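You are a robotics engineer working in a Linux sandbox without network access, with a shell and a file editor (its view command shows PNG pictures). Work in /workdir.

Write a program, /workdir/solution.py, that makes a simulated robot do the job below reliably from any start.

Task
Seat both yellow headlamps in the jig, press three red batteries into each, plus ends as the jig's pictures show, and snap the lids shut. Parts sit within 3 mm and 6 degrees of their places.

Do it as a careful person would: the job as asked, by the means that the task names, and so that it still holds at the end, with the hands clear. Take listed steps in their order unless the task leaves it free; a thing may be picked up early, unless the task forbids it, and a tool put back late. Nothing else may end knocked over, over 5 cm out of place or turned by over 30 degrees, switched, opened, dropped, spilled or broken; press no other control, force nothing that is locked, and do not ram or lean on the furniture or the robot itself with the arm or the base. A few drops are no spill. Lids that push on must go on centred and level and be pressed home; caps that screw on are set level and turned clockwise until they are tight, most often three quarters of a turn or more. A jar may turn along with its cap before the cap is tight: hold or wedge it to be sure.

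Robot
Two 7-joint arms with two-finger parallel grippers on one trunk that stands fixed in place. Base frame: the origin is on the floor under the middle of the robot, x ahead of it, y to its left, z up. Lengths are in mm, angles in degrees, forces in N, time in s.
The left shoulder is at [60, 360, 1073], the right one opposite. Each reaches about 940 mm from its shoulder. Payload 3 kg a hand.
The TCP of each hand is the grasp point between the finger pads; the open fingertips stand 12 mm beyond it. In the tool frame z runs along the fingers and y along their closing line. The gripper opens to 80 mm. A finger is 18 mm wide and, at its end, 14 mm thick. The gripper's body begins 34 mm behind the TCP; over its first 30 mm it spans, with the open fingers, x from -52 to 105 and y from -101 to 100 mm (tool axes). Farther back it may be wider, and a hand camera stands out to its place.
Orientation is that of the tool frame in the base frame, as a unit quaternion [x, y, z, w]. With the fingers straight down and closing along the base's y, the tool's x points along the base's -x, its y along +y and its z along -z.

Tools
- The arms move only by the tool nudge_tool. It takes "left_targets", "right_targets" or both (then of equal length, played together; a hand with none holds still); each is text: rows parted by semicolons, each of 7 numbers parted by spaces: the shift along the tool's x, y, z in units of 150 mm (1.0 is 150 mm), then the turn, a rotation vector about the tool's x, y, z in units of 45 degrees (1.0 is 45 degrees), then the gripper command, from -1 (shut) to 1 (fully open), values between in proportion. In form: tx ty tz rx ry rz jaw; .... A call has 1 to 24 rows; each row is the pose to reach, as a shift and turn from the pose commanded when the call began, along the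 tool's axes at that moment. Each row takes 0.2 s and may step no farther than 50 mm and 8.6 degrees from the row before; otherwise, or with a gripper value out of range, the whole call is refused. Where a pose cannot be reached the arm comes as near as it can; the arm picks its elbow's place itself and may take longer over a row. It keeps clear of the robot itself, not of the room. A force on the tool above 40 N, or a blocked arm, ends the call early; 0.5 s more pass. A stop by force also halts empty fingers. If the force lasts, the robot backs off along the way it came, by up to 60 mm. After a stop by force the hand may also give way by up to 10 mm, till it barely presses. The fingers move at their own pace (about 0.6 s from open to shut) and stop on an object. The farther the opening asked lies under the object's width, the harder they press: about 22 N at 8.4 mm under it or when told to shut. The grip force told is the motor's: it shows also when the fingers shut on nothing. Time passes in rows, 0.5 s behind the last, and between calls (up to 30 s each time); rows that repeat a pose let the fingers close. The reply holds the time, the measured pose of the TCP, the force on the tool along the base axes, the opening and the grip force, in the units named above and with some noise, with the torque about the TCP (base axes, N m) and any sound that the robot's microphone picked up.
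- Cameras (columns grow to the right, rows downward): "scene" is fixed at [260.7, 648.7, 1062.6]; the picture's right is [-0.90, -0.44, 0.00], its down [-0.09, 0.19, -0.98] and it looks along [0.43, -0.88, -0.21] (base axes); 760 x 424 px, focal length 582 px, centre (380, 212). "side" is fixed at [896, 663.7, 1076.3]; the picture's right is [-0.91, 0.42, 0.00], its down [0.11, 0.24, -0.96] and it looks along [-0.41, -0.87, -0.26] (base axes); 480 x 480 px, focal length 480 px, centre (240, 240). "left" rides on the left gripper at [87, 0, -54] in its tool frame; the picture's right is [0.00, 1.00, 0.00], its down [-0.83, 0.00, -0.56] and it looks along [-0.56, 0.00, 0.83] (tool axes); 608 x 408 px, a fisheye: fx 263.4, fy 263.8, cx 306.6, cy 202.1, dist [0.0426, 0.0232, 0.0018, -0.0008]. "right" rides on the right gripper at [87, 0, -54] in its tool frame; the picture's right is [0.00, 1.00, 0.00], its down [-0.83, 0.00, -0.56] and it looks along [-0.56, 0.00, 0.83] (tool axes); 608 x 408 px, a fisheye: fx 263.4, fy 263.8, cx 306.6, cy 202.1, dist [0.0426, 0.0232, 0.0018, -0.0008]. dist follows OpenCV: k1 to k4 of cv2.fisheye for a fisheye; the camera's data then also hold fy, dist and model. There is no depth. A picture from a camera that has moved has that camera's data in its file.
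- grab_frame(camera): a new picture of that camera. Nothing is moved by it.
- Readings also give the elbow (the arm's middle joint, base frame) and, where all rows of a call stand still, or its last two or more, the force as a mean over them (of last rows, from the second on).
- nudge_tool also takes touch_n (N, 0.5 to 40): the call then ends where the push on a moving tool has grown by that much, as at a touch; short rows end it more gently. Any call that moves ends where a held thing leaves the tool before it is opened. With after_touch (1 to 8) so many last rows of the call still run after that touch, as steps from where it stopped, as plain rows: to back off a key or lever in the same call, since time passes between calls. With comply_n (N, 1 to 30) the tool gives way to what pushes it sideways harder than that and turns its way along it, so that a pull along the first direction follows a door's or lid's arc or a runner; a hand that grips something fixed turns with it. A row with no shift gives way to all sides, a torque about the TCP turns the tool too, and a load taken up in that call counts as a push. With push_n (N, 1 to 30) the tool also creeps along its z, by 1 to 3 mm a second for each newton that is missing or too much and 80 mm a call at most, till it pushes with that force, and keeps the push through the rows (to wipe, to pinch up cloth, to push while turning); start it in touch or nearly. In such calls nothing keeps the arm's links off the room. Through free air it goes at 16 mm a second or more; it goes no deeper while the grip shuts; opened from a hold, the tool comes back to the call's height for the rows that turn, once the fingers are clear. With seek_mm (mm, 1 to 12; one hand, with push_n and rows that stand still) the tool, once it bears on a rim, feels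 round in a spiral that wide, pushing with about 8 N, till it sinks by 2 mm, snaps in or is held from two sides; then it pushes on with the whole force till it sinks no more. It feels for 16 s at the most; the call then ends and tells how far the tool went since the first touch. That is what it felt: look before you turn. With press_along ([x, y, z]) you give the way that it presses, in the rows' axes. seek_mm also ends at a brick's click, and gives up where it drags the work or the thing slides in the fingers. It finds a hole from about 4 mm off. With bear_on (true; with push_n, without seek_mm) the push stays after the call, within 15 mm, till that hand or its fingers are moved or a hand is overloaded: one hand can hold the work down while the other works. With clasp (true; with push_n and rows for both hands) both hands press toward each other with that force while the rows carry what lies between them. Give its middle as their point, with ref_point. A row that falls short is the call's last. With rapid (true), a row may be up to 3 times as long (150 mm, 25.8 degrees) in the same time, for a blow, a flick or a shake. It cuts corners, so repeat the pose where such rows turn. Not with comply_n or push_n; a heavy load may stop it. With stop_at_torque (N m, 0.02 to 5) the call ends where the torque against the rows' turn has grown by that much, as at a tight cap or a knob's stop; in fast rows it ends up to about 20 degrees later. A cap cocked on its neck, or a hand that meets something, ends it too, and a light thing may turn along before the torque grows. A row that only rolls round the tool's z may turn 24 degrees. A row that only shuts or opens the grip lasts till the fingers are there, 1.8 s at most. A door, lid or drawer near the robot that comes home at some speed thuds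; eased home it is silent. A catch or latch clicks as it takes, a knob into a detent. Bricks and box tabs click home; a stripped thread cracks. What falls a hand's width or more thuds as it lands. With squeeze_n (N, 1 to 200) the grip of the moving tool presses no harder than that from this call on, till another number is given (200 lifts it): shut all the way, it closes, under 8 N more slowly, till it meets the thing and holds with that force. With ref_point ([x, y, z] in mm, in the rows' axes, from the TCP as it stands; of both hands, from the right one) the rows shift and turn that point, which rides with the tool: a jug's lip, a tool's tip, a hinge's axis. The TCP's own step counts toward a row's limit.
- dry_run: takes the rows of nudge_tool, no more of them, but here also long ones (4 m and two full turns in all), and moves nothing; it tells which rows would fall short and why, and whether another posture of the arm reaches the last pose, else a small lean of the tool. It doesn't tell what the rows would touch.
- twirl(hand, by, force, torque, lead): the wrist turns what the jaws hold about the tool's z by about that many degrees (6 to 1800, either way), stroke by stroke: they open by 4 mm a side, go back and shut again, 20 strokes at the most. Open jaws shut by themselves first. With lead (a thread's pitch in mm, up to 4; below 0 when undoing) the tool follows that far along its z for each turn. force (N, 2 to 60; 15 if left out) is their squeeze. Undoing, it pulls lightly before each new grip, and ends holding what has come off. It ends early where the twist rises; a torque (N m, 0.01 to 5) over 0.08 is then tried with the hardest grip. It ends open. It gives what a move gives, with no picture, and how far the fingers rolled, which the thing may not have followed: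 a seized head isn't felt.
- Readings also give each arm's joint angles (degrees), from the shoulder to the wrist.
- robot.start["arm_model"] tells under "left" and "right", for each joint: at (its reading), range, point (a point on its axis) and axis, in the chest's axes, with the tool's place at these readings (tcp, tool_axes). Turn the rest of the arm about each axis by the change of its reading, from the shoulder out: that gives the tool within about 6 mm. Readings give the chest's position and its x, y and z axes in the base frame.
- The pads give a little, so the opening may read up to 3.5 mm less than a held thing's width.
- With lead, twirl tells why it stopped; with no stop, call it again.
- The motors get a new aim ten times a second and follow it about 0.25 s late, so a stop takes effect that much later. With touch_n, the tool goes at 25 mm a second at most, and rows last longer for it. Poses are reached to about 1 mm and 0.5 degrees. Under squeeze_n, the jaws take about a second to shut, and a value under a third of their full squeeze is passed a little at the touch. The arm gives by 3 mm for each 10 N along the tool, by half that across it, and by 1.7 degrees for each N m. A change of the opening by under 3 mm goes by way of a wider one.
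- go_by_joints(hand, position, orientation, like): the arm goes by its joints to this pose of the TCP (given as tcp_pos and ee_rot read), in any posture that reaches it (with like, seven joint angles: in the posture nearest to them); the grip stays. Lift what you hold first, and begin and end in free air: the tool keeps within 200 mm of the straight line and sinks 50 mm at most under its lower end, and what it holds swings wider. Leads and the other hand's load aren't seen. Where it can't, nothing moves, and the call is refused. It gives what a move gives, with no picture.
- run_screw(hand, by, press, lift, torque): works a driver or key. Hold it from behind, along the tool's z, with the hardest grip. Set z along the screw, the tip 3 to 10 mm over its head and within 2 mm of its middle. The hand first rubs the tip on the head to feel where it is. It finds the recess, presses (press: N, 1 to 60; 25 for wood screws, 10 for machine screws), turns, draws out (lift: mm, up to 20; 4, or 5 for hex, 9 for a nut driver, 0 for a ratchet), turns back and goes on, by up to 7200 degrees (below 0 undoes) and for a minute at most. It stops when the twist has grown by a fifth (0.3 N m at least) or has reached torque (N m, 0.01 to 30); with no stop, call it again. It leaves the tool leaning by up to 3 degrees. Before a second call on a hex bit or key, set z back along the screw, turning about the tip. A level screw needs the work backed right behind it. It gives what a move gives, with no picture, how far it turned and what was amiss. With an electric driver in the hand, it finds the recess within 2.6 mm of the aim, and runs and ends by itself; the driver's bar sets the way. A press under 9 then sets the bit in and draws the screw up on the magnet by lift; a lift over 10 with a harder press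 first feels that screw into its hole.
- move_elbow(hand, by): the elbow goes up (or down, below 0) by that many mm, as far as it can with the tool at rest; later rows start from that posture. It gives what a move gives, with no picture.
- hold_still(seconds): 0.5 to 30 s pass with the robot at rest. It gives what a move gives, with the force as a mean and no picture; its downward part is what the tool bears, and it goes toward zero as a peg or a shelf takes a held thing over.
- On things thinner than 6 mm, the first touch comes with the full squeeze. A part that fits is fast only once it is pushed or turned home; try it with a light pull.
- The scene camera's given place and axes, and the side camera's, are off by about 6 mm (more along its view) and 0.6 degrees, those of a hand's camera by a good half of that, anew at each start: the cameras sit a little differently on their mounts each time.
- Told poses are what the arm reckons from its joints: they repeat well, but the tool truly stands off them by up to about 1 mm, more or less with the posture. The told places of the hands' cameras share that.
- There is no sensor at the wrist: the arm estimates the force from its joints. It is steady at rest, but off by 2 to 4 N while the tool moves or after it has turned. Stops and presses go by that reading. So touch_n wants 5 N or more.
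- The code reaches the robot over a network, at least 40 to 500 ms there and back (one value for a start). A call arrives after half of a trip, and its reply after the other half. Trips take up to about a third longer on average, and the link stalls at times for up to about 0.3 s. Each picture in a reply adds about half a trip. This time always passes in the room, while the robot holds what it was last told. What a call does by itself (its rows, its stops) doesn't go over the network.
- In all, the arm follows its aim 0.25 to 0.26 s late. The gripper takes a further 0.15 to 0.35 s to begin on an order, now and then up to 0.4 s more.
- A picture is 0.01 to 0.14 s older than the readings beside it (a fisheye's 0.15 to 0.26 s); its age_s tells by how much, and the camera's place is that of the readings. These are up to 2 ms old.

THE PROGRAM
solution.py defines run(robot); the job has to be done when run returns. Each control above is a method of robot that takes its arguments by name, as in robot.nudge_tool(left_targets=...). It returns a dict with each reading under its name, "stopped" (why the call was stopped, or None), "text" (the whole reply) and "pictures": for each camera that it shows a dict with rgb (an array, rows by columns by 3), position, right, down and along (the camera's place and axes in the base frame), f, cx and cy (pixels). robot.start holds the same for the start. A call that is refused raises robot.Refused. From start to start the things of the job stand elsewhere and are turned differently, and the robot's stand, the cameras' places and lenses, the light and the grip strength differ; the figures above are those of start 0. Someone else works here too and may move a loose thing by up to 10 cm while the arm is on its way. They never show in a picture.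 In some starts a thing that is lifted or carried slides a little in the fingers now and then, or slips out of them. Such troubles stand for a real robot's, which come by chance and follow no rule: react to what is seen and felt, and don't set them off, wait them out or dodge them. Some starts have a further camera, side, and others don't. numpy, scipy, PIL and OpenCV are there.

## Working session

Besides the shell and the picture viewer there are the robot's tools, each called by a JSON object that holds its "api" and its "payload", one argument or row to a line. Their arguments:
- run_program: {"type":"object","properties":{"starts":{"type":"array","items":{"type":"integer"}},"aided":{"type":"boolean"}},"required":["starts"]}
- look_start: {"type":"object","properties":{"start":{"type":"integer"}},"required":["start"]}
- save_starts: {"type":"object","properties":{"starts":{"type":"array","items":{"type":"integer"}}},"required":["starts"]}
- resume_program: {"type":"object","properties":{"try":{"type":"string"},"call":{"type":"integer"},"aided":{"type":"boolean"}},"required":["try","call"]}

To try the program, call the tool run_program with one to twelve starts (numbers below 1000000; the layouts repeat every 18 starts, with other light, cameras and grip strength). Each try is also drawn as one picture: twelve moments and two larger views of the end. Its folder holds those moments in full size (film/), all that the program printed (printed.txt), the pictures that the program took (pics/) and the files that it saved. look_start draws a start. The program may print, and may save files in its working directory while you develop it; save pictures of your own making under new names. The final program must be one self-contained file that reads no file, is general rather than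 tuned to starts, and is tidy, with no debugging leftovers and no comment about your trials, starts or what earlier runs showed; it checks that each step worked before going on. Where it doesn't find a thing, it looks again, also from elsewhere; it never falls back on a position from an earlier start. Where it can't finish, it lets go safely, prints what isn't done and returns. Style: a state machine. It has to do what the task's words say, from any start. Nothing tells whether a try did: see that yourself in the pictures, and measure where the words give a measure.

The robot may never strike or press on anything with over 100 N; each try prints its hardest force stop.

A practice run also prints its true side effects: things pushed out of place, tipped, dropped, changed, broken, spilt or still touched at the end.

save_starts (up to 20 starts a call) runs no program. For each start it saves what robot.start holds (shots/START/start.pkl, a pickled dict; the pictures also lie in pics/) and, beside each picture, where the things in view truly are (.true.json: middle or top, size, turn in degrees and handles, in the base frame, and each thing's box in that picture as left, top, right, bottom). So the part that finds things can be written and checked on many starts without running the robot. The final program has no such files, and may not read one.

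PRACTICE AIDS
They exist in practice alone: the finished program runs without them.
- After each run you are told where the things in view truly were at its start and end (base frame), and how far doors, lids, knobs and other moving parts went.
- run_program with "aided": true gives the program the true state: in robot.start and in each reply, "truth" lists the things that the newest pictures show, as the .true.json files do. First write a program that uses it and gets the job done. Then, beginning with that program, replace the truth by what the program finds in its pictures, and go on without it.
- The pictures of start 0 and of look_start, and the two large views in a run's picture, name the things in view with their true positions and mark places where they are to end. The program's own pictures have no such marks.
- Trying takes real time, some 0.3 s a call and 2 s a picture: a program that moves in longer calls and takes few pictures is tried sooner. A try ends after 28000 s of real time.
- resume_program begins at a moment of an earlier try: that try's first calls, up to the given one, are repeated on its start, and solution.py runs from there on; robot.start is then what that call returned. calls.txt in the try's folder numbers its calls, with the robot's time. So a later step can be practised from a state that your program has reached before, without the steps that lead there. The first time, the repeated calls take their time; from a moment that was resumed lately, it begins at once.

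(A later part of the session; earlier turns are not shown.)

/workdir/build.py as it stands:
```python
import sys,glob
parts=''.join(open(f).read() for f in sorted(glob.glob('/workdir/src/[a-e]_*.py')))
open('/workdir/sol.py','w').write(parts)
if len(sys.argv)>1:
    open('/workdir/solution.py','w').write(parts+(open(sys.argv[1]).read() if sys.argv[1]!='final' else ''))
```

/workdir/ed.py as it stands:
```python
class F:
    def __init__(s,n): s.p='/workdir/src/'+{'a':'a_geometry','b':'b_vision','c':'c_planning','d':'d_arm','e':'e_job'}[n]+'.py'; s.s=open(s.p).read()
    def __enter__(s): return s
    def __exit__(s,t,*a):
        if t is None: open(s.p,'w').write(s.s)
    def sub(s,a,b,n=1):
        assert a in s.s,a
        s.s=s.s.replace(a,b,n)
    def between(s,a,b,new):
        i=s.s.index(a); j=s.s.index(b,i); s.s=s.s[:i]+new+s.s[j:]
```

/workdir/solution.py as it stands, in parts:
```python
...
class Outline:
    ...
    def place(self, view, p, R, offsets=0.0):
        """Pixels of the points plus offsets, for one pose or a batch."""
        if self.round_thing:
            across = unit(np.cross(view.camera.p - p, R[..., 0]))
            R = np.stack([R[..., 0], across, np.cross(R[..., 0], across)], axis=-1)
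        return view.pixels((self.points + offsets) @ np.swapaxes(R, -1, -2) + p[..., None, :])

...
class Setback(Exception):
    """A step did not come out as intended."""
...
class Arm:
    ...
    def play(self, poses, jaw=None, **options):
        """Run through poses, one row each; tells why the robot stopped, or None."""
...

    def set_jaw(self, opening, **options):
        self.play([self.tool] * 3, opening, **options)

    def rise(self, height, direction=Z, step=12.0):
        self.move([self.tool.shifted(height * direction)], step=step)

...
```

```bash
cd /workdir && awk '/#196 /,/#285 /' runs/049_start306182/log.txt | grep -v "pic v\|track\|plus\|^left\|^chest" | cut -c1-175 | head -170
```

```text
     #196 t=391 r [ 893.9 -328.8  844.6] yaw -90 lean 12 f [ 0.1 -4.9  0.9] w 80.0 g0 e-344  
     plan tow right [ -3.4 -69.9   0. ] 0.5s
aim 
     #198 t=397 r [ 906.9 -275.   793.4] yaw -2 lean 22 f [ 1.5 -2.4 -0.2] w 0.0 g20 e-335  
     tri [ 913.4 -274.9  745.4] -> [ 913.5 -275.4  745.1] yaw -93 tilt 1 [90. 98.] 
     #200 t=399 r [ 907.  -275.1  778.2] yaw -2 lean 22 f [ 0.3 -1.9  0.3] w 0.0 g21 e-335  
tow 
     #201 t=401 r [ 906.7 -274.6  760.5] yaw -2 lean 22 f [ 0.4 -0.1  0.9] w 0.0 g20 e-333 stopped in row 6 (right hand): the force on the tool changed by as much as was asked
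     #202 t=402 r [ 907.1 -274.7  760.5] yaw -2 lean 22 f [-1.1 -1.7  3.3] w 0.0 g20 e-333  
     #203 t=405 r [ 905.4 -306.1  759.7] yaw -2 lean 22 f [-0.5 -1.8  2.8] w 0.0 g21 e-348 stopped in row 12 (right hand): the force on the tool changed by as much as was aske
     #204 t=407 r [ 904.6 -304.3  788.3] yaw -2 lean 22 f [-0.8  0.5 -0.5] w 0.0 g21 e-349  
look [ 909.9 -344.9  745.4]
     plan right ends open 52 (0, 2) cost 6.9 0.1s
     #205 t=412 r [ 871.9 -330.9  874. ] yaw 122 lean 7 f [ 0.2  4.  -0.6] w 79.4 g0 e-385  
     #206 t=415 r [ 856.6 -342.4  849.2] yaw 177 lean 0 f [-0.6  4.  -1.4] w 79.4 g0 e-387  
choose@207 [('b', 914, -298, 744, 0), ('b', 799, -324, 745, 0)]
look [ 799.  -323.7  744.6]
     plan right sides open 24 [ 742.2 -200.5  756.4] cost 4.5 1.0s
     #208 t=419 r [ 755.7 -292.   847.6] yaw 143 lean 0 f [-0.3  3.6 -0.9] w 79.4 g0 e-415  
     plan right sides open 24 [ 742.2 -200.5  756.4] cost 4.5 0.7s
aim 
     #210 t=421 r [ 810.  -331.3  786.2] yaw 144 lean 0 f [ 0.2  3.2 -0.1] w 24.6 g0 e-412  
     tri [ 799.2 -323.6  745.4] -> [ 799.1 -323.5  744.8] yaw 144 tilt 1 [ 98. 100.] 
     #212 t=423 r [ 810.1 -331.3  770. ] yaw 144 lean 0 f [0.  3.3 0.3] w 24.6 g0 e-412  
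grasp 
     #213 t=425 r [ 809.7 -331.3  753.1] yaw 143 lean 0 f [-0.1  1.4 -0.4] w 24.6 g0 e-409  
     #214 t=426 r [ 809.8 -331.2  753.2] yaw 143 lean 0 f [-0.3  1.4 -0.5] w 8.9 g26 e-409  
     #215 t=428 r [ 808.9 -331.3  785.1] yaw 143 lean 0 f [ 0.   1.  -1.4] w 8.9 g26 e-412  
carry 
     #216 t=431 r [ 742.4 -213.5  796.9] yaw 90 lean 0 f [-1.   0.2 -1.3] w 8.9 g27 e-360  
set_down 
     #218 t=432 r [ 742.3 -213.4  776.1] yaw 90 lean 0 f [ 0.1  0.  -0.3] w 8.9 g26 e-359  
     #219 t=435 r [ 742.4 -213.6  764.2] yaw 90 lean 0 f [-1.6 -1.   3. ] w 8.9 g26 e-358  
     #220 t=436 r [ 742.9 -213.3  762.9] yaw 90 lean 0 f [ 1.1 -0.4  2.6] w 19.0 g0 e-358  
     #221 t=438 r [ 742.2 -214.   801.6] yaw 90 lean 0 f [ 0.8  1.  -0.3] w 19.0 g0 e-361  
choose@221 [('b', 914, -298, 744, 0), ('b', 742, -201, 756, 0)]
look [ 742.2 -200.5  756.4]
     plan right ends open 57 (0, 2) cost 0.7 1.2s
     #222 t=443 r [ 689.6 -200.2  860.5] yaw 180 lean 0 f [-0.1  1.6 -0.4] w 80.0 g0 e-407  
     plan right ends open 57 (0, 2) cost 0.7 0.9s
aim 
     #224 t=446 r [ 742.6 -199.6  796.6] yaw 180 lean 0 f [-0.9  2.2 -0.5] w 57.0 g0 e-392  
     tri [ 743.2 -199.5  756.4] -> [ 743.  -199.8  755.6] yaw 90 tilt 3 [ 90. 100.] 
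     #226 t=448 r [ 743.1 -199.4  781. ] yaw 180 lean 0 f [-0.8  0.8 -1. ] w 57.0 g0 e-390  
grasp 
     #227 t=450 r [ 743.4 -199.2  764.7] yaw 180 lean 0 f [-0.2  1.5  0.5] w 57.0 g0 e-390  
     #228 t=452 r [ 743.4 -199.3  764.7] yaw 180 lean 0 f [ 0.3  1.4 -0.4] w 43.7 g26 e-390  
     #229 t=453 r [ 743.1 -199.5  796.6] yaw 180 lean 0 f [0.8 1.  0.1] w 43.7 g26 e-392  
carry 
     #230 t=456 r [797.9 -80.6 832.6] yaw 180 lean 0 f [0.6 0.  0. ] w 43.7 g26 e-290  
lay_battery 
     #232 t=458 r [797.4 -80.2 812.9] yaw 180 lean 0 f [0.  0.8 0.2] w 43.7 g26 e-290  
     #233 t=460 r [797.6 -80.6 801.7] yaw 180 lean 0 f [ 0.5 -1.   0.8] w 43.7 g26 e-287  
     #234 t=462 r [797.3 -79.8 800.9] yaw 180 lean 0 f [ 0.6 -0.5 -0.4] w 52.7 g0 e-287  
     #235 t=464 r [797.2 -79.4 840.7] yaw 180 lean 0 f [ 0.6 -0.3 -0.2] w 52.7 g0 e-290  
choose@235 [('b', 914, -298, 744, 0)]
inspect 
     #236 t=465 r [730.1 -81.1 881.8] yaw 180 lean 0 f [ 1.3 -0.9 -0.6] w 52.7 g0 e-339  
choose@237 [('b', 914, -298, 744, 0), ('b', 782, -80, 792, 0)]
press_battery 
     #238 t=468 r [802.1 -87.1 829.8] yaw 180 lean 12 f [1.5 0.  1.1] w 0.0 g21 e-319  
     #239 t=470 r [802.4 -88.  815.6] yaw 180 lean 12 f [-0.2 -0.1 -0.3] w 0.0 g21 e-319  
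     #240 t=473 r [803.2 -87.5 800.6] yaw 180 lean 12 f [-0.1 -0.2 11.1] w 0.0 g20 e-315  
     #241 t=475 r [801.9 -87.2 834. ] yaw 180 lean 12 f [1.1 0.2 0. ] w 0.0 g20 e-318  
choose@241 [('b', 914, -298, 744, 0), ('b', 782, -80, 792, 0)]
inspect 
     #242 t=476 r [730.5 -80.5 881.7] yaw 180 lean 0 f [ 0.9  0.2 -1.3] w 30.0 g0 e-337  
choose@243 [('b', 914, -298, 744, 0), ('b', 782, -80, 792, 0)]
look [781.7 -79.7 791.6]
     plan right sides open 17 [757.6  99.5 756.4] cost 24.5 0.8s
     #244 t=483 r [ 783.3 -111.4  889.8] yaw 18 lean 0 f [ 1.  -2.7  0.4] w 79.6 g0 e-284  
     #245 t=486 r [ 809.  -125.2  896.1] yaw -59 lean 0 f [ 2.1 -4.9  1.2] w 79.6 g0 e-264  
choose@246 [('b', 914, -298, 744, 0)]
look [ 914.2 -298.4  744.1]
     plan NONE
     #247 t=494 r [ 892.5 -354.   844.2] yaw -90 lean 12 f [ 0.9 -4.7  0.9] w 79.6 g0 e-349  
     plan tow right [ -2.3 -70.    0. ] 0.2s
aim 
     #249 t=498 r [ 902.4 -297.6  791. ] yaw -2 lean 22 f [ 1.3 -3.3  0.4] w 0.0 g21 e-348  
     tri [ 914.4 -298.4  745.4] -> [ 914.7 -298.7  744.8] yaw -92 tilt 0 [98. 90.] 
     #251 t=500 r [ 901.9 -298.8  775.4] yaw -1 lean 22 f [ 1.6 -2.7  0.7] w 0.0 g20 e-348  
tow 
     #252 t=502 r [ 903.3 -298.7  759. ] yaw -0 lean 22 f [-0.3 -1.3  1.7] w 0.0 g21 e-347 stopped in row 6 (right hand): the force on the tool changed by as much as was asked
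     #253 t=503 r [ 902.  -298.7  758.8] yaw -0 lean 22 f [ 0.7 -0.9  3.4] w 0.0 g20 e-347  
t: 506.7
right_tcp_pos: [900.8, -341.4, 754.7]
right_ee_rot: [0.003, 0.982, -0.001, 0.191]
right_ft_force: [-1.5, -0.8, 0.5]
right_torque: [0.23, 0.03, -0.14]
right_gripper_width: 0.0
right_grip_force: 20.7
right_joint angles: [-3.0, 74.4, 7.4, 53.0, -12.7, 31.2, 7.6]
right_elbow: [386.0, -365.8, 1079.2]
right joints allow a turn about the tool's z of: [130.0, -230.0]
stops so far: 1, the hardest at 40 N
stopped in row 16 (right hand): the force on the tool passed its limit at 40 N (the readings are from after the stop); the commanded pose is now the measured one
     #254 t=507 r [ 900.8 -341.4  754.7] yaw -0 lean 22 f [-1.5 -0.8  0.5] w 0.0 g21 e-366 stopped in row 16 (right hand): the force on the tool passed its limit at 40 N (the 
     #255 t=508 r [ 901.  -340.5  786.6] yaw -0 lean 22 f [-0.4 -0.2 -1.3] w 0.0 g0 e-368  
look [ 912.1 -368.4  745.4]
     plan right ends open 57 (1, 2) cost 10.7 0.1s
     #256 t=514 r [ 866.8 -362.   837.3] yaw 144 lean 4 f [-1.3  3.2 -1.8] w 80.0 g0 e-399  
     #257 t=516 r [ 858.3 -366.4  848.4] yaw 178 lean 0 f [-2.   3.7 -1.5] w 80.0 g0 e-396  
choose@258 [('b', 919, -325, 744, 0)]
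look [ 918.5 -325.1  743.7]
     plan NONE
     #259 t=522 r [ 845.3 -324.   833.9] yaw 178 lean 12 f [-0.7  3.6 -0.6] w 80.0 g0 e-428  
     plan tow right [  0.6 -30.    0. ] 0.3s
aim 
     #261 t=527 r [ 904.  -326.1  797.9] yaw 23 lean 21 f [-0.9  0.5 -0.7] w 0.0 g18 e-361  
     #262 t=529 r [ 913.2 -325.2  794. ] yaw 1 lean 22 f [-0.7 -0.4 -1.2] w 0.0 g18 e-354  
     tri [ 919.  -325.4  745.4] -> [ 919.  -325.6  745. ] yaw -88 tilt 4 [95. 98.] 
     #264 t=531 r [ 912.3 -326.1  777.3] yaw 2 lean 22 f [-0.8  0.1 -1.2] w 0.0 g18 e-354  
tow 
     #265 t=533 r [ 912.5 -325.5  760.9] yaw 2 lean 22 f [-0.1  0.7  1.1] w 0.0 g18 e-353 stopped in row 6 (right hand): the force on the tool changed by as much as was asked;
     #266 t=534 r [ 912.  -325.5  760.8] yaw 2 lean 22 f [0.  1.1 3.1] w 0.0 g19 e-353  
     #267 t=537 r [ 913.6 -355.   759.8] yaw 2 lean 22 f [-1.4  3.2  6.4] w 0.0 g17 e-365  
     #268 t=539 r [ 913.  -356.1  788.9] yaw 2 lean 22 f [-0.4  1.6 -0.3] w 0.0 g18 e-367  
look [ 919.6 -355.4  745.4]
     plan right ends open 57 (1, 2) cost 11.2 0.1s
     #269 t=544 r [ 856.5 -355.8  827.8] yaw 153 lean 14 f [-1.   2.7  0. ] w 80.0 g0 e-425  
     #270 t=546 r [ 846.5 -356.9  836.1] yaw 181 lean 12 f [-2.   3.7  0. ] w 80.0 g0 e-437  
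     plan right ends open 57 (1, 2) cost 11.5 0.1s
aim 
     #272 t=548 r [ 921.5 -348.4  787.8] yaw 181 lean 35 f [0.5 3.7 0.5] w 57.0 g0 e-412  
     tri [ 922.6 -348.4  745.4] -> [ 922.5 -348.4  745. ] yaw -89 tilt 1 [98. 98.] 
     #274 t=549 r [ 921.6 -348.1  772.6] yaw 181 lean 35 f [0.2 3.6 0.3] w 57.0 g0 e-408  
grasp 
     #275 t=551 r [ 921.4 -348.   755.9] yaw 181 lean 35 f [-0.6  0.1  0.8] w 57.0 g0 e-404  
     #276 t=553 r [ 921.4 -348.1  756.1] yaw 181 lean 35 f [-1.   0.5  0.5] w 43.7 g26 e-404  
     #277 t=554 r [ 920.8 -348.6  788.1] yaw 181 lean 35 f [-0.3  0.1 -0.6] w 43.7 g26 e-411  
carry 
     #278 t=559 r [ 832.  -104.1  859. ] yaw 60 lean 17 f [ 0.  -2.1  0.1] w 43.7 g26 e-281  
     #279 t=563 r [789.3  19.7 835.1] yaw -1 lean 8 f [-1.6 -3.7  1. ] w 43.7 g26 e-210  
lay_battery 
     #281 t=565 r [790.   19.4 813.4] yaw -1 lean 8 f [-0.2 -3.6  1.9] w 43.7 g26 e-209  
     #282 t=566 r [790.1  19.5 802.9] yaw -1 lean 8 f [ 0.2 -0.4 -0.9] w 43.7 g26 e-209  
     #283 t=568 r [790.3  19.1 802.9] yaw -1 lean 8 f [-0.1 -0.6 -1.2] w 52.7 g0 e-209  
     #284 t=570 r [790.4  19.1 842.4] yaw -1 lean 8 f [ 0.4 -0.2 -1.2] w 52.7 g0 e-211  
choose@284 []
inspect 
     #285 t=573 r [794.7 -37.2 880.4] yaw -61 lean 12 f [-2.2 -1.9 -1.8] w 52.7 g0 e-229  
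```

```bash
cd /workdir && sed -n 330,470p src/c_planning.py
```

```text
        before, after = (clearance(thing.boxes(pose.shifted(2 * Z)), self.tight, 0) for pose in (thing.pose, squared))
        return max(0.0, before - after)

    def picks(self, thing, hands, styles=("lamp", "ends", "sides"), most=math.inf):
        """Feasible (cost, hand, grip) for a thing, the cheapest first."""
        options = []
        for hand in hands:
            roomy = 0
            for grip in (grip for grip in GRIPS[thing.kind] if grip.style in styles):
                body = hand_boxes(grip.opening, grip.width)
                extra = self.approach_cost(hand, thing.pose @ grip.tool, thing.pose.R[:, 2], body)
                if extra is not None:
                    extra += 3 * self.shove(thing, grip) if grip.style == "sides" else 0
                    options.append((grip.cost + extra, hand, grip))
                    roomy += extra < 8
                    if roomy >= most:
                        break
        return sorted(options, key=lambda option: option[0])

    def direct(self, thing, picks, target, place):
        """The cheapest transfer straight to a target, or None."""
        best = None
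        for cost, hand, grip in picks:
            if best and cost > best.cost:
                break
            if grip.style == "sides" and place:
                continue
            for lean in both_ways(8, 14, 20, 25) if grip.style == "ends" else [0]:
                transfer = Transfer(hand, thing, grip, target, place, lean, cost + abs(lean) / 5)
                extra = self.approach_cost(hand, transfer.end(), Z, hand_boxes(grip.width + 8, grip.width))
                if extra is not None:
                    transfer.cost += extra + max(0.0, transfer.drop() - 10) / 2
                    best = transfer if best is None or transfer.cost < best.cost else best
                    break
        return best

    def spots(self, thing, keep_free):
        """Level, roomy places on the bench, near the thing and the jig first."""
        bench, taken = self.bench, np.vstack([self.roomy, keep_free])
        half_x, half_y = (24, 54) if thing.kind == "lamp" else (43, 16)
        room = [box((-half_x, half_x), (-half_y, half_y), (3 - thing.rest_height(), 20))]
        points = [(x, bench.table @ (x, y, 0)) for x in range(-145, 61, 15) for y in range(-330, 331, 20)]
        for x, point in sorted(points, key=lambda at: norm(at[1] - thing.pose.p) + 1.5 * norm(at[1] - bench.jig.p)):
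            if thing.kind == "battery" and bench.under_lids(point, 10):
                continue
            floor = bench.floor(point)
            for yaw in (0,) if x < -100 or thing.kind == "lamp" else (90, 0):
                pose = level(np.r_[point[:2], floor + thing.rest_height()], bench.table.yaw() + yaw)
                corners = [pose @ (i * 26, j * min(half_y, 36), 0) for i in (-1, 1) for j in (-1, 1)]
                flat = all(bench.floor(corner) == floor for corner in corners)
                needed = np.vstack([carried(pose, room), thing.boxes(pose.shifted(2 * Z))])
                if flat and floor < bench.jig.p[2] and clearance(needed, taken, 1) > 0.2:
                    yield pose
                    if thing.kind == "battery":
                        yield pose @ level((0, 0, 0), 180)

    def staged(self, thing, picks, targets, keep_free):
        """A transfer to a spot from which some arm can take the thing on to one of the targets, or None."""
        best = None
        for rank, spot in enumerate(itertools.islice(self.spots(thing, keep_free), 150)):
            transfer, there = self.direct(thing, picks, spot, ()), Thing(thing.kind, spot)
            again = self.picks(there, self.reaches, ("lamp", "ends"), 12) if transfer else []
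            onward = [step.cost for step in (self.direct(there, again, *target) for target in targets) if step]
            if onward:
                transfer.cost += min(onward) + rank / 4
                best = transfer if best is None or transfer.cost < best.cost else best
            if best and best.cost < picks[0][0] + 5 + rank / 2:
                break
        return best

    def strokes(self, thing):
        """For each shift that leaves a thing on the same surface, a tow that brings it about."""
        bench, flat = self.bench, turn(thing.pose.yaw() * Z)
        for shift, ways in TOWS[thing.kind]:
            target = thing.pose.shifted(flat @ shift)
            swept = np.vstack([thing.boxes(thing.pose.shifted(k * flat @ shift + 2 * Z)) for k in (0.5, 1)])
            if (bench.floor(target.p) != bench.floor(thing.pose.p) or (bench.table.inverse() @ target.p)[0] < -150
                    or clearance(swept, self.tight, 1) < -0.5):
                continue
            best, least = None, math.inf
            for (tool, stroke), hand in itertools.product(ways, self.reaches):
                tow, cost = Tow(hand, thing, tool, flat @ stroke, target), 0
                for k in (0, 1, 0.5):
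                    extra = self.approach_cost(hand, tow.start().shifted(k * tow.stroke), Z, tow.body())
                    cost += math.inf if extra is None else extra
                    if cost >= least:
                        break
                else:
                    best, least = tow, cost
                if least < 8:
                    break
            if best:
                yield best

    def tow(self, thing, most=3):
        """The first stroke of the shortest series after which the thing can be gripped with room to spare, or None."""
        queue, visited = [(None, thing, 1)], [thing.pose.p]
        for first, stage, count in queue:
            for tow in self.strokes(stage):
                if len(visited) < 40 and min(norm(tow.target.p - point) for point in visited) > 3:
                    visited.append(tow.target.p)
                    after = Thing(thing.kind, tow.target)
                    if any(map(easy, self.picks(after, self.reaches, most=1))):
                        return first or tow
                    queue += [(first or tow, after, count + 1)] * (count < most)
        return None

    def press(self, hand, start, lamp, point, height):
        """The pose in which the shut fingertips' low edge, lying along a lamp, bears on a point of it."""
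        options = []
        for yaw, lean in itertools.product((0, 180), (12, 20, 28, 36)):
            R = attitude(yaw, -lean * Y)
            low_edge = min((R @ (x, 0, FINGER_END) for x in (-9, 9)), key=lambda corner: corner[2])
            tool = lamp @ Pose(point - low_edge, R)
            cost = self.approach_cost(hand, tool.shifted(height * Z), Z, hand_boxes(0))
            if cost is not None and self.reaches[hand].allows(tool):
                options.append((cost + lean / 8 + self.reaches[hand].effort(start, tool), tool))
        return min(options, key=lambda option: option[0], default=(math.inf, None))

    def lid_stroke(self, hand, yaw, lamp, angle, last):
        """The longest arc over which the hand can turn with a pinched lid: a pose for every 4 degrees."""
        best, body = [], hand_boxes(LID_OPENING, LAMP_LENGTH)
        for pinch, lean in itertools.product(((28, 0), (22, 5), (17, 6)), range(0, 48, 4)):
            arc = []
            for step in np.arange(0, min(41, angle - last + 4), 4):
                tool = lid_grip(lamp, angle - step, yaw, lean + step, *pinch)
                if not self.reaches[hand].allows(tool) or clearance(carried(tool, body), self.tight, 1) < 0.2:
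                    break
                arc.append(tool)
            best = arc if len(arc) > len(best) + 2 * (pinch[1] > 0 and len(best) > 3) else best
        return best

    def in_sight(self, eye, target):
        """Whether nothing stands between a camera and a point."""
        line = box((14, norm(eye - target)), (-1, 1), (-1, 1), Pose(target, upright(eye - target + 1e-3 * X)))
        return clearance([line], self.tight, 1) > 0

    def lookouts(self, hand, start, target, distance, body, sight=-Z):
        """Poses from which a hand's camera sees a target roughly along a line of sight, handy ones first.
        Those from which something seems to hide it come last."""
        reach, options = self.reaches[hand], []
```

```bash
cd /workdir && python - <<'EOF'
from ed import *
with F('d') as f:
    f.sub('''    def set_jaw(self, opening, **options):
        self.play([self.tool] * 3, opening, **options)
''','''    def set_jaw(self, opening, **options):
        """Open or shut the jaws in place.  A jolt halts the fingers, so they get a second go."""
        if all(self.play([self.tool] * 3, opening, **options) for _ in range(2)):
            raise Setback(f"the {self.name} fingers are blocked")
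''')
EOF
python build.py final && diff solution.py final_v6.py; cp solution.py final_v7.py; cp -r src src_v7; python -m py_compile solution.py && awk 'length>120' solution.py | wc -l; grep -n "open(\|pickle\|truth\|devhook" solution.py; python - <<'EOF'
import random
random.seed(7)
used=set()
out=[]
for lay in list(range(18)):
    n=random.randrange(420000,990000); n+= (lay-n)%18; out.append(n)
print(out)
EOF
```

```text
1214,1216c1214
<         """Open or shut the jaws in place.  A jolt halts the fingers, so they get a second go."""
<         if all(self.play([self.tool] * 3, opening, **options) for _ in range(2)):
<             raise Setback(f"the {self.name} fingers are blocked")
---
>         self.play([self.tool] * 3, opening, **options)
0
[759564, 578179, 834014, 470631, 495958, 981923, 518712, 803455, 480824, 952101, 645130, 459317, 510132, 874723, 858488, 493251, 672370, 515123]
```

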